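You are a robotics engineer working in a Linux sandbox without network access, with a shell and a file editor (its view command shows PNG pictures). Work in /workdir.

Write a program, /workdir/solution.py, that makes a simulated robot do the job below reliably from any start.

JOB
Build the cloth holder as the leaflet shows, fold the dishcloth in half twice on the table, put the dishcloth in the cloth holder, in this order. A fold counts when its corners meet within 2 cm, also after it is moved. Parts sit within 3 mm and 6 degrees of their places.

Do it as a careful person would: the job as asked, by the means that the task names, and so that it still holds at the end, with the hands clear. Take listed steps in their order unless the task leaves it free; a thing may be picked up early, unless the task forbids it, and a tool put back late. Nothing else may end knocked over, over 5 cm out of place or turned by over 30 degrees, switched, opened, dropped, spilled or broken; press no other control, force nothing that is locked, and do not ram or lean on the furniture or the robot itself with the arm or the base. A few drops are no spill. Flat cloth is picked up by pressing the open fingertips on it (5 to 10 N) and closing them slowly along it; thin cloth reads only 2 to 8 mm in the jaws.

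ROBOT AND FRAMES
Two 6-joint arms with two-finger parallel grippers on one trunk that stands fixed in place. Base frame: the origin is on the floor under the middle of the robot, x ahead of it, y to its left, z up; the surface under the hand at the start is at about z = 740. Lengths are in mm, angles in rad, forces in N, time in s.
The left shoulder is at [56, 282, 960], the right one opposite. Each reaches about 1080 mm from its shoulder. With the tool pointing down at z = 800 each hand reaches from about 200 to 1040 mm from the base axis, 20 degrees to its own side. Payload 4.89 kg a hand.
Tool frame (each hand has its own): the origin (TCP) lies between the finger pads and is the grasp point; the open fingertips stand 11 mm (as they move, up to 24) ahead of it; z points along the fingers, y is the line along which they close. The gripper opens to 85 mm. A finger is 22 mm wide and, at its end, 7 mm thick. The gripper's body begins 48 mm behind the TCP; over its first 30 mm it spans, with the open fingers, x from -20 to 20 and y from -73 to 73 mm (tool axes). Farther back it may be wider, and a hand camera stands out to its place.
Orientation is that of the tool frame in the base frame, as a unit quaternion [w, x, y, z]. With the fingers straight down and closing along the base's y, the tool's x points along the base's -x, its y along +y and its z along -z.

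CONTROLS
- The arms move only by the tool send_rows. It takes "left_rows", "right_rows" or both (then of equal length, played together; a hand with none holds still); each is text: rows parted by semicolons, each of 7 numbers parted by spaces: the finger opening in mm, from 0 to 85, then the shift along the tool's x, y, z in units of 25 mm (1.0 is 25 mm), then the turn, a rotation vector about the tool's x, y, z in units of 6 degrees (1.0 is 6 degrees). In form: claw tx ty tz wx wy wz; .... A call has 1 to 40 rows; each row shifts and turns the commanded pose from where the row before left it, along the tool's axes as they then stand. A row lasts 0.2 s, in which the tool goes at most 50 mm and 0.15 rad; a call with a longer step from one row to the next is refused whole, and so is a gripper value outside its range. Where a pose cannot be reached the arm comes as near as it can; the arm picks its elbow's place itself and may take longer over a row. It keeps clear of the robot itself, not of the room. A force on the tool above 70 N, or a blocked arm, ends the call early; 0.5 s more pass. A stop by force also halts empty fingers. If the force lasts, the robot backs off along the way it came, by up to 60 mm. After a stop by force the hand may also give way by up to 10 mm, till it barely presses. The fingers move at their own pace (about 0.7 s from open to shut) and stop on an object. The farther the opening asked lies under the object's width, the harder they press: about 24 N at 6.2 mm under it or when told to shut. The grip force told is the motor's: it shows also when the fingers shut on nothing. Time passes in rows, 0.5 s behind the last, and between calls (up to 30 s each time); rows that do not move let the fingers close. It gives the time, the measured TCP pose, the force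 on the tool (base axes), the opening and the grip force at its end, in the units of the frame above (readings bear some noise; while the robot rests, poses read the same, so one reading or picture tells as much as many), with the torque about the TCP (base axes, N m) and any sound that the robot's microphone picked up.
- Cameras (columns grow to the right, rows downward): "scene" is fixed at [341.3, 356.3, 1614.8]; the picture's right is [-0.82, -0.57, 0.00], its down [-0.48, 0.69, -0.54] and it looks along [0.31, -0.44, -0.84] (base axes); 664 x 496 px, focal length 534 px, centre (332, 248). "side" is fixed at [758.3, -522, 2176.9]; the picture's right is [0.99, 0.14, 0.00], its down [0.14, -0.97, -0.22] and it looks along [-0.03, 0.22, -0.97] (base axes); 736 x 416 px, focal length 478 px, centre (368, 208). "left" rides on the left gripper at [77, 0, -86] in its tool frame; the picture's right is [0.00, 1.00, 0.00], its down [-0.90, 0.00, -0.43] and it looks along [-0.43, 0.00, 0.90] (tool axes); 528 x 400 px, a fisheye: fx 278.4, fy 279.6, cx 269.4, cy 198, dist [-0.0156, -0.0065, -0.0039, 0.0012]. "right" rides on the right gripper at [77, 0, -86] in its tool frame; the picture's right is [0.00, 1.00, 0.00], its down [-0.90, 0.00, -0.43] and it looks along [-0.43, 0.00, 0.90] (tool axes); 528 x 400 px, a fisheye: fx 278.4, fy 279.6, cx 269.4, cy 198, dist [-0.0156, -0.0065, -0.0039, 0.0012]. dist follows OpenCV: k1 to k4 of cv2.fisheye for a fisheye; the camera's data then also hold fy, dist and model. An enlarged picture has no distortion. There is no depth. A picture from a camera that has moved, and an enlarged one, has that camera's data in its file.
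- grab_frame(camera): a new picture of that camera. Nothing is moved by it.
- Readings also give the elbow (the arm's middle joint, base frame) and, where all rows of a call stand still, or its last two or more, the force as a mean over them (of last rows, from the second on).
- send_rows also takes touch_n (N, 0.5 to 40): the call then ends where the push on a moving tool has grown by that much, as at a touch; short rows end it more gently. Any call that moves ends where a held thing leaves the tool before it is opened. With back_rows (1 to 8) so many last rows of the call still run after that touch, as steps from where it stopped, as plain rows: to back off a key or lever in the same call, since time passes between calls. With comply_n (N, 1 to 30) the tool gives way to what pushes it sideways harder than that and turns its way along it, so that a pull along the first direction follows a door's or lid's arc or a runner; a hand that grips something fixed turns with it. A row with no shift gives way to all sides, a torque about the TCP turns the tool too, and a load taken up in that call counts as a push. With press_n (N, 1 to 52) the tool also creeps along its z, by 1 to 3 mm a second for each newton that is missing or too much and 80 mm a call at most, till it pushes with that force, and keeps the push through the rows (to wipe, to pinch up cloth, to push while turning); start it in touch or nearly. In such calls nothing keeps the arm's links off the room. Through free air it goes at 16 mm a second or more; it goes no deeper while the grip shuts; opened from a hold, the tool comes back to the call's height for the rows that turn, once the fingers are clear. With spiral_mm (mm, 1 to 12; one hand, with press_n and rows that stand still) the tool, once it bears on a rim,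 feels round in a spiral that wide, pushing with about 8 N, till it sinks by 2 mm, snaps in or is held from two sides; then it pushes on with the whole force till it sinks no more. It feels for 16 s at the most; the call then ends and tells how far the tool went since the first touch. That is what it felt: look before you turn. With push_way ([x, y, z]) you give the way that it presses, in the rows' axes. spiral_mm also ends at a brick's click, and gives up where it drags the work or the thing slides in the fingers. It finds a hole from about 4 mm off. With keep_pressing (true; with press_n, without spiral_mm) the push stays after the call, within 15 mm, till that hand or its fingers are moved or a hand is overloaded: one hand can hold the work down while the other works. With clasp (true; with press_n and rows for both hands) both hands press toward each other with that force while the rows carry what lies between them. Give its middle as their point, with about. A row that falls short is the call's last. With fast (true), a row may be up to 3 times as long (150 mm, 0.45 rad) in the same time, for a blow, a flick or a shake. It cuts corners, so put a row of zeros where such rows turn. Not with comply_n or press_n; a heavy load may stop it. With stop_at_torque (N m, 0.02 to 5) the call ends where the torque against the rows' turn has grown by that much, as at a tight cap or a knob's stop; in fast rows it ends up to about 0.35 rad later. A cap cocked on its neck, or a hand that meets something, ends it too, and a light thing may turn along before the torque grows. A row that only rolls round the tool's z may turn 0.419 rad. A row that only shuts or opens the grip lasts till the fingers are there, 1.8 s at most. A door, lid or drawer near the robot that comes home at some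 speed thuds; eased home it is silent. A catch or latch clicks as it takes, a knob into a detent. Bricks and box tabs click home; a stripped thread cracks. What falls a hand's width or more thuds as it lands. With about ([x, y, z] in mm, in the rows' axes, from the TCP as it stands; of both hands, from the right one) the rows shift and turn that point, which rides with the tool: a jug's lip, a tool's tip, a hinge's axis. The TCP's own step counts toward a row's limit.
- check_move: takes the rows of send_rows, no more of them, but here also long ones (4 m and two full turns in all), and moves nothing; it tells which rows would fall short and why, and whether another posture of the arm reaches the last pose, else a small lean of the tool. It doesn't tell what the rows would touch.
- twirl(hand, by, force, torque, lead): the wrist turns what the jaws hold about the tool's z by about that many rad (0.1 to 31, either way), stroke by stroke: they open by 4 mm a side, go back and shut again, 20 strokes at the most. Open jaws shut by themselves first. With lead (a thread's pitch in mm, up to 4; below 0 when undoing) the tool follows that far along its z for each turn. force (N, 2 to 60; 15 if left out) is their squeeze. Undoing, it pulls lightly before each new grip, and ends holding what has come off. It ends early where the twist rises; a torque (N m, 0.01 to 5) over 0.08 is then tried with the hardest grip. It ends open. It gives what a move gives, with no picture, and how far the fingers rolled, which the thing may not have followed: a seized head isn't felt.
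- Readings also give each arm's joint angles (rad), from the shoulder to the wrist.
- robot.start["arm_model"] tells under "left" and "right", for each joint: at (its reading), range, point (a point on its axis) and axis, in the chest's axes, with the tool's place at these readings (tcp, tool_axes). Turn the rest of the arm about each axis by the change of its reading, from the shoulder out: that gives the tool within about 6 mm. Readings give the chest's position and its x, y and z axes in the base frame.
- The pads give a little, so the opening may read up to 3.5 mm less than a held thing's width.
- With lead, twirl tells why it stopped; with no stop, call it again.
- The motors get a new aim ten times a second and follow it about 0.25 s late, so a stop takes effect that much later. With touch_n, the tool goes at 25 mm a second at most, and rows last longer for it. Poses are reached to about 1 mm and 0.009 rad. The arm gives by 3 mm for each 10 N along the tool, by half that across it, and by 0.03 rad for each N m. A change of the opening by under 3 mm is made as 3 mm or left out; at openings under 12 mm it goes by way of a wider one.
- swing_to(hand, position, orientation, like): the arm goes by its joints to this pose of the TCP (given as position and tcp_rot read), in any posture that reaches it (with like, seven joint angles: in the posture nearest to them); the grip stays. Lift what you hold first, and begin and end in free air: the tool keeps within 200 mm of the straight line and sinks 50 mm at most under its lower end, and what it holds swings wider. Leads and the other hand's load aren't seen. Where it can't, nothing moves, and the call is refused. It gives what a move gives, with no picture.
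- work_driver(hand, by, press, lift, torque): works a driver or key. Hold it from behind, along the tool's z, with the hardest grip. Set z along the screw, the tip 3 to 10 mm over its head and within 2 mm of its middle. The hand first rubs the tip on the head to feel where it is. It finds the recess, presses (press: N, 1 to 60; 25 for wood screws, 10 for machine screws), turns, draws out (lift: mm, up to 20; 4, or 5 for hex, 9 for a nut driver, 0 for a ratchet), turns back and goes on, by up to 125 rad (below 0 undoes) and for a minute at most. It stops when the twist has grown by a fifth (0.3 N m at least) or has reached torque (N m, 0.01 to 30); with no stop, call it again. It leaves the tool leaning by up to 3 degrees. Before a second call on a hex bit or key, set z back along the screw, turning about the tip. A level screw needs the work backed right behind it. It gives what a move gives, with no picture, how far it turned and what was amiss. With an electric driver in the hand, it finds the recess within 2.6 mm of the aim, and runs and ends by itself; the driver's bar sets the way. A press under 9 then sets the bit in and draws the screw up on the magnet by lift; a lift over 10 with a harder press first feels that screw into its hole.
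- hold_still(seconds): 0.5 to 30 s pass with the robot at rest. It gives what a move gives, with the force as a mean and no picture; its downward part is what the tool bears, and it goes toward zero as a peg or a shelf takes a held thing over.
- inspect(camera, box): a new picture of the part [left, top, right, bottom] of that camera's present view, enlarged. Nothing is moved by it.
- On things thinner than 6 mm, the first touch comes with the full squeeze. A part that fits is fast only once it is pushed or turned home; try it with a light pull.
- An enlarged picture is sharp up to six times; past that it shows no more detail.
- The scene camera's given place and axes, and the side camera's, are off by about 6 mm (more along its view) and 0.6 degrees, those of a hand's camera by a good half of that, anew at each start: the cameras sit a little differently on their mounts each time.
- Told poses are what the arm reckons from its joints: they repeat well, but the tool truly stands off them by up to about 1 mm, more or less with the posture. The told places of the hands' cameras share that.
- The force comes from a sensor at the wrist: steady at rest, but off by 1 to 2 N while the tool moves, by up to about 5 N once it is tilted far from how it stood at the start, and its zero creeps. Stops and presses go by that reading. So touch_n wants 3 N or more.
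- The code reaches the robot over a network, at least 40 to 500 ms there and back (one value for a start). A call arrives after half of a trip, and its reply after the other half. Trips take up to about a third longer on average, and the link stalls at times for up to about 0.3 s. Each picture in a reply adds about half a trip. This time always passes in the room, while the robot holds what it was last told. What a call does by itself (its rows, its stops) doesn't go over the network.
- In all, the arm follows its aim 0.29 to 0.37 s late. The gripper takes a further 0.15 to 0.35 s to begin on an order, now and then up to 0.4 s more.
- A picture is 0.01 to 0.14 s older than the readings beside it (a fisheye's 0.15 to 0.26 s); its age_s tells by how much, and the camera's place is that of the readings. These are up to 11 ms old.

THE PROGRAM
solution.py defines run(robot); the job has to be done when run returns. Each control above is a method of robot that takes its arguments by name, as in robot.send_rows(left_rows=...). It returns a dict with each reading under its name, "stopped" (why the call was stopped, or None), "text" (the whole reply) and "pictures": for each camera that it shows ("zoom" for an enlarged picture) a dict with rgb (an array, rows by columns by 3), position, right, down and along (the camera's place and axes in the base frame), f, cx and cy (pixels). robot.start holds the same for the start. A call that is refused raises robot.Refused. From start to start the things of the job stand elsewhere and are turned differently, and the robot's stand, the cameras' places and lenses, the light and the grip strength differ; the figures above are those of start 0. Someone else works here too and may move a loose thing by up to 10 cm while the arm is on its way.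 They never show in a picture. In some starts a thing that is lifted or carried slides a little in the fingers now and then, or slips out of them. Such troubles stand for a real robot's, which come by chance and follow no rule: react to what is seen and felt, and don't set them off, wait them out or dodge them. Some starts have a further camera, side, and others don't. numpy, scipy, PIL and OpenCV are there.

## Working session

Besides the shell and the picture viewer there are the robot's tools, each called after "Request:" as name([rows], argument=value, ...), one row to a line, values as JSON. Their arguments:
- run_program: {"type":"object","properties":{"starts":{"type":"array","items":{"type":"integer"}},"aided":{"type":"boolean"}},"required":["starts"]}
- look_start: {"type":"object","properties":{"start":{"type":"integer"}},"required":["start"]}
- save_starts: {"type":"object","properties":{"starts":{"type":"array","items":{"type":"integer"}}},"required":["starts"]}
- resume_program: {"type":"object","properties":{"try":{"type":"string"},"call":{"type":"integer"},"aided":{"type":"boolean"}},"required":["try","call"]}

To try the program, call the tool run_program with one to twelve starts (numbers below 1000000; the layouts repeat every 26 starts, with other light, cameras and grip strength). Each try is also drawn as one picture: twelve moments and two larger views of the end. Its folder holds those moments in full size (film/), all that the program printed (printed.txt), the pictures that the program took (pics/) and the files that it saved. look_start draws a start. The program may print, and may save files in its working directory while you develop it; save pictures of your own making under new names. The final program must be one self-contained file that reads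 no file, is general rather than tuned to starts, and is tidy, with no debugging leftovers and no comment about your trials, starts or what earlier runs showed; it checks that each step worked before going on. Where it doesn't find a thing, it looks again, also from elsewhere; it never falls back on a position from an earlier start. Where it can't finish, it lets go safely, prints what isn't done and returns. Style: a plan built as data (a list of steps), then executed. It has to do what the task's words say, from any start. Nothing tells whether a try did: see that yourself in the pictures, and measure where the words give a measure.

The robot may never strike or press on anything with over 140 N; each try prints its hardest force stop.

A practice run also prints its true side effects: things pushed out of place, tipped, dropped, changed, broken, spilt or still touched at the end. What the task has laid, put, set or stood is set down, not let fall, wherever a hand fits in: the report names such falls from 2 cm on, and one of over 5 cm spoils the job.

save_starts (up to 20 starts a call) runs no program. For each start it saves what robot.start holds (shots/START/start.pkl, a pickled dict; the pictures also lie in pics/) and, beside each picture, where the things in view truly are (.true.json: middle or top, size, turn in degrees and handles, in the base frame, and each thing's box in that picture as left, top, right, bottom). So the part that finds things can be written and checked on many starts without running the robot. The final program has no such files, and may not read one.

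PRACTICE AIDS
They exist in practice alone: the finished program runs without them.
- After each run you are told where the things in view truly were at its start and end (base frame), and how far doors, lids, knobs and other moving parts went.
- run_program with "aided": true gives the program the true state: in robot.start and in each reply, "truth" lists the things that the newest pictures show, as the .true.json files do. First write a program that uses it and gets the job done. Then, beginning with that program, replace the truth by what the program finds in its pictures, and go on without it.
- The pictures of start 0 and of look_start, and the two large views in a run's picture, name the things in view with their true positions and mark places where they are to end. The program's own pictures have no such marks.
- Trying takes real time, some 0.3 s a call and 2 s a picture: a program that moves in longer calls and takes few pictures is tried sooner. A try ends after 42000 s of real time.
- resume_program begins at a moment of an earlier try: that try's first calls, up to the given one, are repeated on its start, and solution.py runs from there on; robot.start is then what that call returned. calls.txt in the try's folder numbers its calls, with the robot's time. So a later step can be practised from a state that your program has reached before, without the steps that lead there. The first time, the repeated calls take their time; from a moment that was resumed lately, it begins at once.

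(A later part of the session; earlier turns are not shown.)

Request:
run_program(starts=[1168,1169,1170,1184,1210,1176,1182,1188,1190,1191,1177,1180])

```text
start 1168: the program ran to its end; ended at 806 s after 345 calls; force stops 0; side effects: none; picture: runs/080_start1168/film.png
truly, at the start (base frame, mm): cloth holder middle [776.0, 119.0, 754.0], turned -91.0 degrees; corner post middle [590.0, -413.0, 784.0], turned -87.0 degrees; corner post middle [650.0, -410.0, 784.0], turned -87.0 degrees; corner post middle [710.0, -407.0, 784.0], turned -87.0 degrees; corner post middle [770.0, -404.0, 784.0], turned -87.0 degrees; holder rail middle [603.0, -600.0, 757.0], turned -68.0 degrees; holder rail middle [686.0, -523.0, 757.0], turned -87.0 degrees; holder rail middle [683.0, -468.0, 757.0], turned -87.0 degrees; dishcloth middle [706.0, -181.0, 743.0], its own corners [[551.0, -22.0, 743.0], [548.0, -324.0, 745.0], [852.0, -333.0, 743.0], [854.0, -31.0, 743.0]], 100% lying open; table top [895.0, -190.0, 740.0], turned 90.0 degrees; cloth holder top [776.0, 119.0, 754.0], turned -91.0 degrees; rail board middle [684.0, -493.0, 750.0], turned -87.0 degrees
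truly, at the end (base frame, mm): cloth holder middle [714.0, 138.0, 754.0], turned -88.0 degrees; corner post middle [608.0, 239.0, 788.0], turned -87.0 degrees; corner post middle [816.0, 244.0, 788.0], turned -85.0 degrees; corner post middle [821.0, 37.0, 788.0], turned -87.0 degrees; corner post middle [614.0, 31.0, 788.0], turned -87.0 degrees; holder rail middle [819.0, 141.0, 815.0], turned -178.0 degrees; holder rail middle [717.0, 33.0, 801.0], turned -88.0 degrees; holder rail middle [712.0, 241.0, 801.0], turned -88.0 degrees; dishcloth middle [715.0, 128.0, 771.0], its own corners [[645.0, 60.0, 757.0], [642.0, 72.0, 775.0], [632.0, 66.0, 765.0], [642.0, 61.0, 763.0]], 26% lying open; table top [895.0, -190.0, 740.0], turned 90.0 degrees; cloth holder top [714.0, 138.0, 754.0], turned -88.0 degrees; rail board middle [684.0, -493.0, 750.0], turned -87.0 degrees

start 1169: the program ran to its end; ended at 715 s after 328 calls; force stops 0; side effects: none; picture: runs/080_start1169/film.png
truly, at the start (base frame, mm): cloth holder middle [747.0, 172.0, 754.0], turned -84.0 degrees; corner post middle [655.0, -355.0, 784.0], turned -90.0 degrees; corner post middle [715.0, -355.0, 784.0], turned -90.0 degrees; corner post middle [775.0, -355.0, 784.0], turned -90.0 degrees; corner post middle [835.0, -355.0, 784.0], turned -90.0 degrees; holder rail middle [745.0, -606.0, 752.0], turned 116.0 degrees; holder rail middle [745.0, -470.0, 757.0], turned -90.0 degrees; holder rail middle [745.0, -415.0, 757.0], turned -90.0 degrees; dishcloth middle [756.0, -131.0, 743.0], its own corners [[601.0, 28.0, 743.0], [598.0, -274.0, 745.0], [902.0, -283.0, 743.0], [904.0, 19.0, 743.0]], 100% lying open; table top [945.0, -140.0, 740.0], turned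 90.0 degrees; cloth holder top [747.0, 172.0, 754.0], turned -84.0 degrees; rail board middle [745.0, -440.0, 750.0], turned -90.0 degrees
truly, at the end (base frame, mm): cloth holder middle [731.0, 186.0, 754.0], turned -90.0 degrees; corner post middle [836.0, 288.0, 788.0], turned -90.0 degrees; corner post middle [628.0, 290.0, 788.0], turned -90.0 degrees; corner post middle [834.0, 81.0, 788.0], turned -90.0 degrees; corner post middle [626.0, 82.0, 788.0], turned -90.0 degrees; holder rail middle [835.0, 185.0, 815.0], turned 0.0 degrees; holder rail middle [730.0, 81.0, 801.0], turned -90.0 degrees; holder rail middle [732.0, 289.0, 801.0], turned -91.0 degrees; dishcloth middle [733.0, 176.0, 771.0], its own corners [[658.0, 118.0, 757.0], [658.0, 120.0, 774.0], [646.0, 119.0, 766.0], [652.0, 115.0, 763.0]], 26% lying open; table top [945.0, -140.0, 740.0], turned 90.0 degrees; cloth holder top [731.0, 186.0, 754.0], turned -90.0 degrees

start 1170: the program ran to its end; ended at 933 s after 360 calls; force stops 0; side effects: none; picture: runs/080_start1170/film.png
truly, at the start (base frame, mm): cloth holder middle [757.0, 80.0, 754.0], turned -109.0 degrees; corner post middle [640.0, -364.0, 784.0], turned -89.0 degrees; corner post middle [700.0, -363.0, 784.0], turned -89.0 degrees; corner post middle [760.0, -362.0, 784.0], turned -89.0 degrees; corner post middle [820.0, -361.0, 784.0], turned -89.0 degrees; holder rail middle [686.0, -599.0, 754.0], turned 52.0 degrees; holder rail middle [732.0, -477.0, 757.0], turned -89.0 degrees; holder rail middle [731.0, -422.0, 757.0], turned -89.0 degrees; dishcloth middle [756.0, -130.0, 748.0], its own corners [[605.0, 18.0, 783.0], [600.0, -272.0, 745.0], [903.0, -279.0, 743.0], [896.0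, 17.0, 743.0]], 99% lying open; table top [945.0, -140.0, 740.0], turned 90.0 degrees; cloth holder top [757.0, 80.0, 754.0], turned -109.0 degrees; rail board middle [732.0, -447.0, 750.0], turned -89.0 degrees; red t-shirt middle [845.0, 567.0, 742.0], its own corners (two of the hem, then the upper outer ends) [[678.0, 335.0, 742.0], [1011.0, 335.0, 742.0], [1097.0, 681.0, 743.0], [592.0, 681.0, 743.0]], the middle of its top edge [845.0, 769.0, 742.0], 100% lying open
truly, at the end (base frame, mm): cloth holder middle [736.0, 182.0, 754.0], turned -88.0 degrees; corner post middle [836.0, 290.0, 788.0], turned -89.0 degrees; corner post middle [628.0, 283.0, 788.0], turned -88.0 degrees; corner post middle [843.0, 82.0, 788.0], turned -91.0 degrees; corner post middle [635.0, 75.0, 788.0], turned -89.0 degrees; holder rail middle [840.0, 186.0, 815.0], turned 2.0 degrees; holder rail middle [739.0, 79.0, 801.0], turned -88.0 degrees; holder rail middle [732.0, 286.0, 801.0], turned -88.0 degrees; dishcloth middle [740.0, 173.0, 770.0], its own corners [[669.0, 109.0, 757.0], [666.0, 115.0, 774.0], [655.0, 111.0, 766.0], [663.0, 108.0, 762.0]], 26% lying open; table top [945.0, -140.0, 740.0], turned 90.0 degrees; cloth holder top [736.0, 182.0, 754.0], turned -88.0 degrees; rail board middle [732.0, -447.0, 750.0], turned -89.0 degrees

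start 1184: the program ran to its end; ended at 932 s after 371 calls; force stops 0; side effects: none; picture: runs/080_start1184/film.png
truly, at the start (base frame, mm): cloth holder middle [607.0, 98.0, 754.0], turned -84.0 degrees; corner post middle [555.0, -405.0, 784.0], turned -90.0 degrees; corner post middle [615.0, -405.0, 784.0], turned -90.0 degrees; corner post middle [675.0, -405.0, 784.0], turned -90.0 degrees; corner post middle [735.0, -405.0, 784.0], turned -90.0 degrees; holder rail middle [635.0, -652.0, 752.0], turned -114.0 degrees; holder rail middle [645.0, -520.0, 757.0], turned -90.0 degrees; holder rail middle [645.0, -465.0, 757.0], turned -90.0 degrees; dishcloth middle [655.0, -179.0, 743.0], its own corners [[502.0, -25.0, 757.0], [497.0, -321.0, 745.0], [800.0, -332.0, 743.0], [804.0, -30.0, 743.0]], 100% lying open; table top [845.0, -190.0, 740.0], turned 90.0 degrees; cloth holder top [607.0, 98.0, 754.0], turned -84.0 degrees; rail board middle [645.0, -490.0, 750.0], turned -90.0 degrees; cloth holder leaflet middle [977.0, -221.0, 873.0], turned -69.0 degrees
truly, at the end (base frame, mm): cloth holder middle [686.0, 150.0, 754.0], turned -92.0 degrees; corner post middle [793.0, 251.0, 788.0], turned -90.0 degrees; corner post middle [585.0, 257.0, 788.0], turned -90.0 degrees; corner post middle [787.0, 44.0, 788.0], turned -90.0 degrees; corner post middle [579.0, 49.0, 788.0], turned -90.0 degrees; holder rail middle [790.0, 147.0, 815.0], turned 178.0 degrees; holder rail middle [683.0, 47.0, 801.0], turned -91.0 degrees; holder rail middle [689.0, 254.0, 801.0], turned -92.0 degrees; dishcloth middle [684.0, 141.0, 771.0], its own corners [[604.0, 89.0, 757.0], [609.0, 85.0, 774.0], [596.0, 87.0, 767.0], [599.0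, 86.0, 762.0]], 26% lying open; table top [845.0, -190.0, 740.0], turned 90.0 degrees; cloth holder top [686.0, 150.0, 754.0], turned -92.0 degrees; rail board middle [645.0, -490.0, 750.0], turned -90.0 degrees; red t-shirt middle [745.0, 517.0, 742.0], its own corners (two of the hem, then the upper outer ends) [[579.0, 287.0, 742.0], [909.0, 286.0, 742.0], [997.0, 631.0, 743.0], [492.0, 631.0, 743.0]], the middle of its top edge [745.0, 719.0, 742.0], 100% lying open
slide the base clear of the dishcloth: the dishcloth hung on to the base

start 1210: the program ran to its end; ended at 1209 s after 468 calls; force stops 0; side effects: none; picture: runs/080_start1210/film.png
truly, at the start (base frame, mm): cloth holder middle [607.0, 98.0, 754.0], turned -84.0 degrees; corner post middle [555.0, -405.0, 784.0], turned -90.0 degrees; corner post middle [615.0, -405.0, 784.0], turned -90.0 degrees; corner post middle [675.0, -405.0, 784.0], turned -90.0 degrees; corner post middle [735.0, -405.0, 784.0], turned -90.0 degrees; holder rail middle [635.0, -653.0, 752.0], turned -114.0 degrees; holder rail middle [645.0, -520.0, 757.0], turned -90.0 degrees; holder rail middle [645.0, -465.0, 757.0], turned -90.0 degrees; dishcloth middle [655.0, -179.0, 743.0], its own corners [[502.0, -25.0, 757.0], [497.0, -321.0, 745.0], [800.0, -332.0, 743.0], [803.0, -30.0, 743.0]], 100% lying open; table top [845.0, -190.0, 740.0], turned 90.0 degrees; cloth holder top [607.0, 98.0, 754.0], turned -84.0 degrees; rail board middle [645.0, -490.0, 750.0], turned -90.0 degrees
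truly, at the end (base frame, mm): cloth holder middle [677.0, 135.0, 754.0], turned -90.0 degrees; corner post middle [572.0, 32.0, 788.0], turned -79.0 degrees; corner post middle [781.0, 238.0, 788.0], turned -90.0 degrees; corner post middle [573.0, 239.0, 788.0], turned -90.0 degrees; corner post middle [781.0, 31.0, 788.0], turned -101.0 degrees; holder rail middle [781.0, 134.0, 815.0], turned 180.0 degrees; holder rail middle [676.0, 32.0, 801.0], turned -90.0 degrees; holder rail middle [678.0, 238.0, 801.0], turned -90.0 degrees; dishcloth middle [679.0, 133.0, 771.0], its own corners [[600.0, 76.0, 757.0], [602.0, 71.0, 774.0], [590.0, 80.0, 766.0], [596.0, 80.0, 762.0]], 26% lying open; table top [845.0, -190.0, 740.0], turned 90.0 degrees; cloth holder top [677.0, 135.0, 754.0], turned -90.0 degrees; rail board middle [645.0, -490.0, 750.0], turned -90.0 degrees; red t-shirt middle [745.0, 517.0, 742.0], its own corners (two of the hem, then the upper outer ends) [[579.0, 285.0, 742.0], [910.0, 285.0, 742.0], [997.0, 631.0, 742.0], [493.0, 631.0, 743.0]], the middle of its top edge [745.0, 719.0, 742.0], 100% lying open
slide the base clear of the dishcloth: the dishcloth hung on to the base
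set the back left post: a move was stopped in row 8 (right hand): the held thing left the tool; the commanded pose is now the measured one
put on the left rail: a move was stopped in row 12 (right hand): the held thing left the tool; the commanded pose is now the measured one

start 1176: the program ran to its end; ended at 759 s after 358 calls; force stops 0; side effects: none; picture: runs/080_start1176/film.png
truly, at the start (base frame, mm): cloth holder middle [657.0, 115.0, 754.0], turned -79.0 degrees; corner post middle [530.0, -304.0, 784.0], turned -91.0 degrees; corner post middle [590.0, -304.0, 784.0], turned -91.0 degrees; corner post middle [650.0, -305.0, 784.0], turned -91.0 degrees; corner post middle [710.0, -306.0, 784.0], turned -91.0 degrees; holder rail middle [559.0, -481.0, 757.0], turned 84.0 degrees; holder rail middle [618.0, -420.0, 757.0], turned -91.0 degrees; holder rail middle [619.0, -365.0, 757.0], turned -91.0 degrees; dishcloth middle [656.0, -80.0, 749.0], its own corners [[505.0, 72.0, 743.0], [497.0, -220.0, 745.0], [801.0, -231.0, 743.0], [803.0, 63.0, 770.0]], 100% lying open; table top [845.0, -90.0, 740.0], turned 90.0 degrees; cloth holder top [657.0, 115.0, 754.0], turned -79.0 degrees; rail board middle [619.0, -390.0, 750.0], turned -91.0 degrees; cloth holder leaflet middle [987.0, -49.0, 873.0], turned -85.0 degrees
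truly, at the end (base frame, mm): cloth holder middle [671.0, 238.0, 754.0], turned -92.0 degrees; corner post middle [779.0, 337.0, 788.0], turned -91.0 degrees; corner post middle [571.0, 346.0, 788.0], turned -99.0 degrees; corner post middle [770.0, 129.0, 788.0], turned -91.0 degrees; corner post middle [562.0, 138.0, 788.0], turned -91.0 degrees; holder rail middle [775.0, 233.0, 815.0], turned -2.0 degrees; holder rail middle [667.0, 134.0, 801.0], turned -92.0 degrees; holder rail middle [675.0, 342.0, 801.0], turned -92.0 degrees; dishcloth middle [672.0, 230.0, 770.0], its own corners [[596.0, 170.0, 757.0], [594.0, 177.0, 775.0], [583.0, 175.0, 767.0], [589.0, 170.0, 763.0]], 27% lying open; table top [845.0, -90.0, 740.0], turned 90.0 degrees; cloth holder top [671.0, 238.0, 754.0], turned -92.0 degrees; red t-shirt middle [745.0, 616.0, 742.0], its own corners (two of the hem, then the upper outer ends) [[578.0, 385.0, 742.0], [911.0, 385.0, 742.0], [997.0, 731.0, 743.0], [493.0, 731.0, 743.0]], the middle of its top edge [745.0, 819.0, 742.0], 100% lying open; rail board middle [619.0, -390.0, 750.0], turned -91.0 degrees
put on the left rail: a move was stopped in row 6 (left hand): the held thing left the tool; the commanded pose is now the measured one

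start 1182: the program ran to its end; ended at 953 s after 387 calls; force stops 0; side effects: none; picture: runs/080_start1182/film.png
truly, at the start (base frame, mm): cloth holder middle [681.0, 98.0, 754.0], turned -103.0 degrees; corner post middle [605.0, -355.0, 784.0], turned -90.0 degrees; corner post middle [665.0, -355.0, 784.0], turned -90.0 degrees; corner post middle [725.0, -355.0, 784.0], turned -90.0 degrees; corner post middle [785.0, -355.0, 784.0], turned -90.0 degrees; holder rail middle [667.0, -594.0, 752.0], turned 110.0 degrees; holder rail middle [695.0, -470.0, 757.0], turned -90.0 degrees; holder rail middle [695.0, -415.0, 757.0], turned -90.0 degrees; dishcloth middle [706.0, -130.0, 747.0], its own corners [[556.0, 19.0, 781.0], [549.0, -272.0, 745.0], [853.0, -280.0, 743.0], [839.0, 22.0, 743.0]], 100% lying open; table top [895.0, -140.0, 740.0], turned 90.0 degrees; cloth holder top [681.0, 98.0, 754.0], turned -103.0 degrees; rail board middle [695.0, -440.0, 750.0], turned -90.0 degrees; red t-shirt middle [795.0, 567.0, 742.0], its own corners (two of the hem, then the upper outer ends) [[628.0, 335.0, 742.0], [961.0, 335.0, 742.0], [1047.0, 681.0, 743.0], [542.0, 681.0, 743.0]], the middle of its top edge [795.0, 769.0, 742.0], 100% lying open
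truly, at the end (base frame, mm): cloth holder middle [730.0, 188.0, 754.0], turned -89.0 degrees; corner post middle [832.0, 294.0, 788.0], turned -95.0 degrees; corner post middle [625.0, 291.0, 788.0], turned -89.0 degrees; corner post middle [836.0, 86.0, 788.0], turned -89.0 degrees; corner post middle [628.0, 83.0, 788.0], turned -81.0 degrees; holder rail middle [834.0, 190.0, 815.0], turned 1.0 degrees; holder rail middle [732.0, 84.0, 801.0], turned -89.0 degrees; holder rail middle [729.0, 292.0, 801.0], turned -89.0 degrees; dishcloth middle [729.0, 181.0, 771.0], its own corners [[653.0, 123.0, 757.0], [658.0, 120.0, 774.0], [644.0, 122.0, 765.0], [650.0, 119.0, 762.0]], 26% lying open; table top [895.0, -140.0, 740.0], turned 90.0 degrees; cloth holder top [730.0, 188.0, 754.0], turned -89.0 degrees; rail board middle [695.0, -440.0, 750.0], turned -90.0 degrees; red t-shirt middle [795.0, 567.0, 742.0], its own corners (two of the hem, then the upper outer ends) [[628.0, 335.0, 742.0], [961.0, 335.0, 742.0], [1047.0, 681.0, 743.0], [542.0, 681.0, 743.0]], the middle of its top edge [795.0, 769.0, 742.0], 100% lying open
set the back left post: a move was stopped in row 13 (left hand): the held thing left the tool; the commanded pose is now the measured one

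start 1188: the program ran to its end; ended at 841 s after 335 calls; force stops 0; side effects: none; picture: runs/080_start1188/film.png
truly, at the start (base frame, mm): cloth holder middle [639.0, 103.0, 755.0], turned -107.0 degrees; corner post middle [555.0, -405.0, 784.0], turned -90.0 degrees; corner post middle [615.0, -405.0, 784.0], turned -90.0 degrees; corner post middle [675.0, -405.0, 784.0], turned -90.0 degrees; corner post middle [735.0, -405.0, 784.0], turned -90.0 degrees; holder rail middle [634.0, -672.0, 747.0], turned -57.0 degrees; holder rail middle [645.0, -520.0, 757.0], turned -90.0 degrees; holder rail middle [645.0, -465.0, 757.0], turned -90.0 degrees; dishcloth middle [657.0, -180.0, 743.0], its own corners [[506.0, -21.0, 743.0], [499.0, -323.0, 745.0], [801.0, -331.0, 743.0], [804.0, -30.0, 743.0]], 100% lying open; table top [845.0, -190.0, 740.0], turned 90.0 degrees; cloth holder top [639.0, 103.0, 755.0], turned -107.0 degrees; rail board middle [645.0, -490.0, 750.0], turned -90.0 degrees; red t-shirt middle [745.0, 517.0, 742.0], its own corners (two of the hem, then the upper outer ends) [[578.0, 285.0, 742.0], [911.0, 285.0, 742.0], [997.0, 631.0, 743.0], [492.0, 631.0, 743.0]], the middle of its top edge [745.0, 719.0, 742.0], 100% lying open; cloth holder leaflet middle [963.0, -79.0, 873.0], turned -93.0 degrees
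truly, at the end (base frame, mm): cloth holder middle [679.0, 140.0, 754.0], turned -92.0 degrees; corner post middle [786.0, 241.0, 788.0], turned -89.0 degrees; corner post middle [578.0, 247.0, 788.0], turned -90.0 degrees; corner post middle [779.0, 33.0, 788.0], turned -84.0 degrees; corner post middle [571.0, 40.0, 788.0], turned -90.0 degrees; holder rail middle [782.0, 137.0, 815.0], turned 178.0 degrees; holder rail middle [675.0, 37.0, 801.0], turned -92.0 degrees; holder rail middle [682.0, 244.0, 801.0], turned -92.0 degrees; dishcloth middle [680.0, 138.0, 770.0], its own corners [[601.0, 82.0, 757.0], [603.0, 79.0, 774.0], [592.0, 82.0, 768.0], [595.0, 84.0, 762.0]], 25% lying open; table top [845.0, -190.0, 740.0], turned 90.0 degrees; cloth holder top [679.0, 140.0, 754.0], turned -92.0 degrees; rail board middle [645.0, -490.0, 750.0], turned -90.0 degrees; red t-shirt middle [745.0, 517.0, 742.0], its own corners (two of the hem, then the upper outer ends) [[578.0, 285.0, 742.0], [911.0, 285.0, 742.0], [997.0, 631.0, 743.0], [492.0, 631.0, 743.0]], the middle of its top edge [745.0, 719.0, 742.0], 100% lying open

start 1190: the program ran to its end; ended at 635 s after 274 calls; force stops 0; side effects: none; picture: runs/080_start1190/film.png
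truly, at the start (base frame, mm): cloth holder middle [634.0, 328.0, 754.0], turned -85.0 degrees; corner post middle [496.0, -204.0, 784.0], turned -93.0 degrees; corner post middle [556.0, -207.0, 784.0], turned -93.0 degrees; corner post middle [616.0, -210.0, 784.0], turned -93.0 degrees; corner post middle [676.0, -212.0, 784.0], turned -93.0 degrees; holder rail middle [563.0, -402.0, 757.0], turned -89.0 degrees; holder rail middle [581.0, -323.0, 757.0], turned -93.0 degrees; holder rail middle [499.0, -269.0, 757.0], turned 94.0 degrees; dishcloth middle [606.0, 19.0, 743.0], its own corners [[451.0, 177.0, 743.0], [448.0, -125.0, 745.0], [752.0, -133.0, 743.0], [754.0, 169.0, 743.0]], 100% lying open; table top [795.0, 10.0, 740.0], turned 90.0 degrees; cloth holder top [634.0, 328.0, 754.0], turned -85.0 degrees; rail board middle [582.0, -293.0, 750.0], turned -93.0 degrees; cloth holder leaflet middle [894.0, 41.0, 873.0], turned -94.0 degrees
truly, at the end (base frame, mm): cloth holder middle [630.0, 343.0, 754.0], turned -90.0 degrees; corner post middle [733.0, 448.0, 788.0], turned -92.0 degrees; corner post middle [525.0, 447.0, 788.0], turned -93.0 degrees; corner post middle [734.0, 240.0, 788.0], turned -92.0 degrees; corner post middle [526.0, 239.0, 788.0], turned -101.0 degrees; holder rail middle [734.0, 344.0, 815.0], turned -180.0 degrees; holder rail middle [630.0, 239.0, 801.0], turned -90.0 degrees; holder rail middle [629.0, 447.0, 801.0], turned 90.0 degrees; dishcloth middle [633.0, 335.0, 770.0], its own corners [[559.0, 274.0, 757.0], [558.0, 277.0, 774.0], [547.0, 275.0, 767.0], [552.0, 274.0, 762.0]], 26% lying open; table top [795.0, 10.0, 740.0], turned 90.0 degrees; cloth holder top [630.0, 343.0, 754.0], turned -90.0 degrees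; red t-shirt middle [695.0, 716.0, 742.0], its own corners (two of the hem, then the upper outer ends) [[528.0, 485.0, 742.0], [861.0, 485.0, 742.0], [947.0, 831.0, 743.0], [443.0, 831.0, 743.0]], the middle of its top edge [695.0, 919.0, 742.0], 100% lying open

start 1191: the program ran to its end; ended at 865 s after 366 calls; force stops 0; side effects: none; picture: runs/080_start1191/film.png
truly, at the start (base frame, mm): cloth holder middle [696.0, 200.0, 754.0], turned -66.0 degrees; corner post middle [605.0, -205.0, 784.0], turned -90.0 degrees; corner post middle [665.0, -205.0, 784.0], turned -90.0 degrees; corner post middle [725.0, -205.0, 784.0], turned -90.0 degrees; corner post middle [785.0, -205.0, 784.0], turned -90.0 degrees; holder rail middle [695.0, -375.0, 757.0], turned -90.0 degrees; holder rail middle [695.0, -320.0, 757.0], turned -90.0 degrees; holder rail middle [543.0, -283.0, 747.0], turned -1.0 degrees; dishcloth middle [706.0, 20.0, 749.0], its own corners [[553.0, 174.0, 748.0], [548.0, -118.0, 745.0], [850.0, -131.0, 743.0], [852.0, 162.0, 779.0]], 100% lying open; table top [895.0, 10.0, 740.0], turned 90.0 degrees; cloth holder top [696.0, 200.0, 754.0], turned -66.0 degrees; rail board middle [695.0, -290.0, 750.0], turned -90.0 degrees
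truly, at the end (base frame, mm): cloth holder middle [703.0, 337.0, 754.0], turned -92.0 degrees; corner post middle [596.0, 236.0, 788.0], turned 167.0 degrees; corner post middle [810.0, 438.0, 788.0], turned -90.0 degrees; corner post middle [602.0, 444.0, 788.0], turned -101.0 degrees; corner post middle [804.0, 230.0, 788.0], turned -82.0 degrees; holder rail middle [807.0, 334.0, 815.0], turned 178.0 degrees; holder rail middle [700.0, 233.0, 801.0], turned -92.0 degrees; holder rail middle [707.0, 441.0, 801.0], turned 88.0 degrees; dishcloth middle [704.0, 332.0, 771.0], its own corners [[624.0, 277.0, 757.0], [626.0, 276.0, 774.0], [614.0, 279.0, 767.0], [621.0, 277.0, 762.0]], 25% lying open; table top [895.0, 10.0, 740.0], turned 90.0 degrees; cloth holder top [703.0, 337.0, 754.0], turned -92.0 degrees; red t-shirt middle [795.0, 716.0, 742.0], its own corners (two of the hem, then the upper outer ends) [[628.0, 485.0, 742.0], [961.0, 485.0, 742.0], [1047.0, 831.0, 743.0], [543.0, 831.0, 743.0]], the middle of its top edge [795.0, 919.0, 742.0], 100% lying open
set the back left post: a move was stopped in row 23 (left hand): the held thing left the tool; the commanded pose is now the measured one

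start 1177: the program ran to its end; ended at 817 s after 392 calls; force stops 0; side effects: none; picture: runs/080_start1177/film.png
truly, at the start (base frame, mm): cloth holder middle [769.0, 314.0, 755.0], turned -68.0 degrees; corner post middle [663.0, -203.0, 784.0], turned -93.0 degrees; corner post middle [723.0, -206.0, 784.0], turned -93.0 degrees; corner post middle [783.0, -209.0, 784.0], turned -93.0 degrees; corner post middle [843.0, -211.0, 784.0], turned -93.0 degrees; holder rail middle [720.0, -462.0, 753.0], turned -152.0 degrees; holder rail middle [747.0, -322.0, 757.0], turned -93.0 degrees; holder rail middle [731.0, -247.0, 757.0], turned -98.0 degrees; dishcloth middle [755.0, 19.0, 743.0], its own corners [[601.0, 178.0, 743.0], [598.0, -124.0, 745.0], [902.0, -133.0, 743.0], [902.0, 170.0, 743.0]], 100% lying open; table top [945.0, 10.0, 740.0], turned 90.0 degrees; cloth holder top [769.0, 314.0, 755.0], turned -68.0 degrees; rail board middle [749.0, -292.0, 750.0], turned -93.0 degrees
truly, at the end (base frame, mm): cloth holder middle [723.0, 340.0, 754.0], turned -88.0 degrees; corner post middle [822.0, 448.0, 788.0], turned -92.0 degrees; corner post middle [614.0, 439.0, 788.0], turned -95.0 degrees; corner post middle [831.0, 240.0, 788.0], turned -93.0 degrees; corner post middle [623.0, 231.0, 788.0], turned 102.0 degrees; holder rail middle [827.0, 344.0, 815.0], turned -177.0 degrees; holder rail middle [727.0, 236.0, 801.0], turned -88.0 degrees; holder rail middle [718.0, 444.0, 801.0], turned -88.0 degrees; dishcloth middle [725.0, 331.0, 770.0], its own corners [[653.0, 270.0, 757.0], [651.0, 270.0, 774.0], [640.0, 267.0, 767.0], [646.0, 265.0, 762.0]], 26% lying open; table top [945.0, 10.0, 740.0], turned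 90.0 degrees; cloth holder top [723.0, 340.0, 754.0], turned -88.0 degrees
set the front right post: a move was stopped in row 2 (right hand): the held thing left the tool; the commanded pose is now the measured one
set the front right post: the post is no longer where it was seen

start 1180: the program ran to its end; ended at 863 s after 351 calls; force stops 0; side effects: none; picture: runs/080_start1180/film.png
truly, at the start (base frame, mm): cloth holder middle [764.0, 144.0, 754.0], turned -65.0 degrees; corner post middle [655.0, -305.0, 784.0], turned -90.0 degrees; corner post middle [715.0, -305.0, 784.0], turned -90.0 degrees; corner post middle [775.0, -305.0, 784.0], turned -90.0 degrees; corner post middle [835.0, -305.0, 784.0], turned -90.0 degrees; holder rail middle [739.0, -534.0, 753.0], turned -113.0 degrees; holder rail middle [745.0, -420.0, 757.0], turned -90.0 degrees; holder rail middle [745.0, -365.0, 757.0], turned -90.0 degrees; dishcloth middle [756.0, -80.0, 747.0], its own corners [[611.0, 78.0, 743.0], [598.0, -221.0, 745.0], [901.0, -231.0, 743.0], [902.0, 69.0, 753.0]], 100% lying open; table top [945.0, -90.0, 740.0], turned 90.0 degrees; cloth holder top [764.0, 144.0, 754.0], turned -65.0 degrees
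truly, at the end (base frame, mm): cloth holder middle [745.0, 237.0, 754.0], turned -87.0 degrees; corner post middle [843.0, 346.0, 788.0], turned -91.0 degrees; corner post middle [636.0, 334.0, 788.0], turned -91.0 degrees; corner post middle [856.0, 139.0, 788.0], turned -90.0 degrees; corner post middle [648.0, 126.0, 788.0], turned -90.0 degrees; holder rail middle [849.0, 243.0, 815.0], turned -177.0 degrees; holder rail middle [752.0, 133.0, 801.0], turned -86.0 degrees; holder rail middle [739.0, 340.0, 801.0], turned -87.0 degrees; dishcloth middle [752.0, 223.0, 770.0], its own corners [[679.0, 164.0, 757.0], [678.0, 167.0, 774.0], [668.0, 165.0, 767.0], [673.0, 162.0, 762.0]], 27% lying open; table top [945.0, -90.0, 740.0], turned 90.0 degrees; cloth holder top [745.0, 237.0, 754.0], turned -87.0 degrees
put on the right rail: the rail was moved
```

View /workdir/runs/080_start1180/film.png

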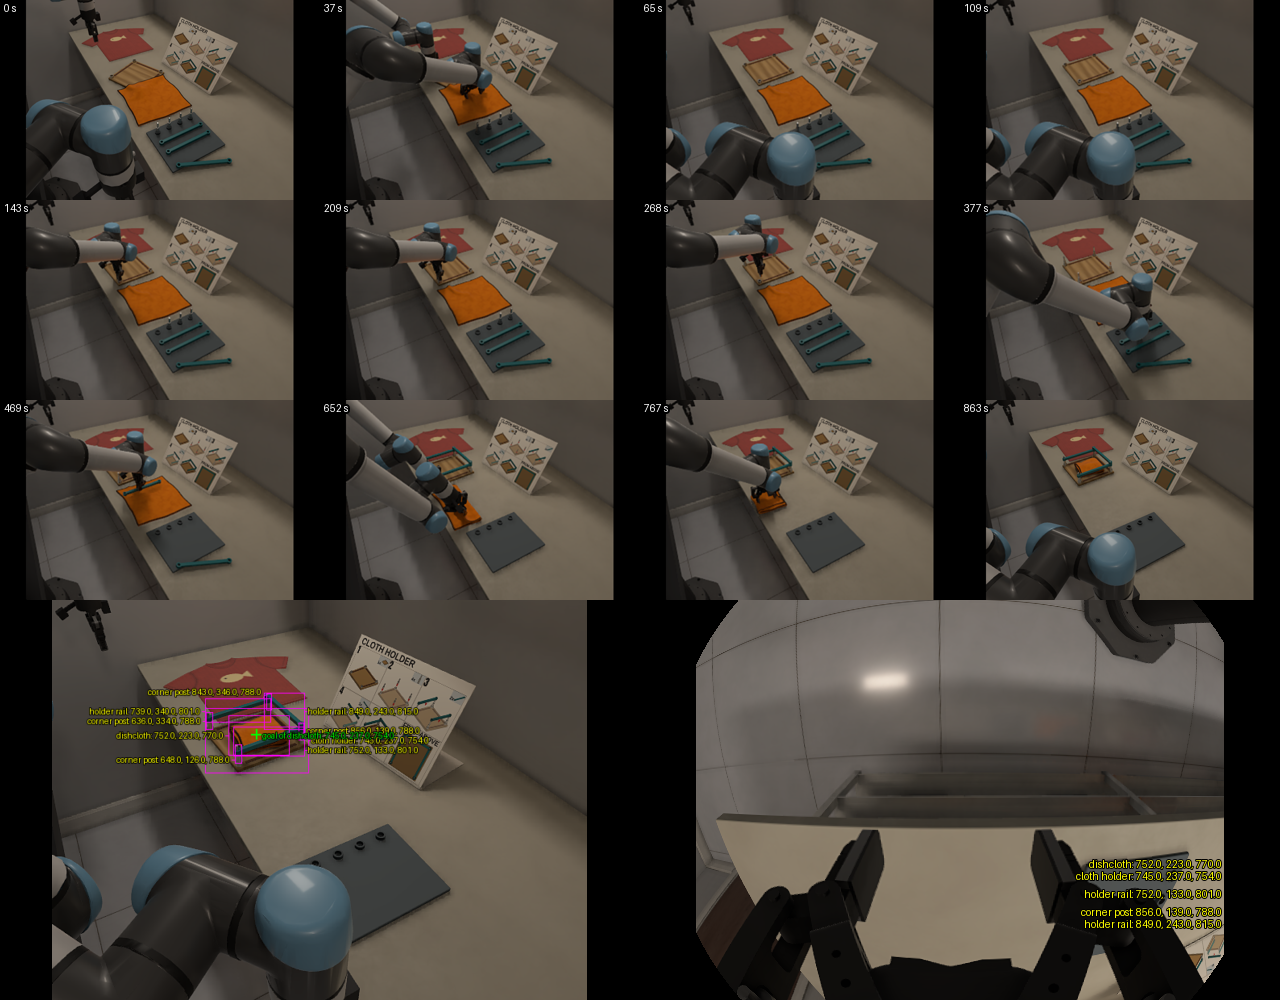

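```bash
cd /workdir && cp -r dev/src dev/src_080 && cp solution.py dev/solution_080.py
```

```text
(no output)
```

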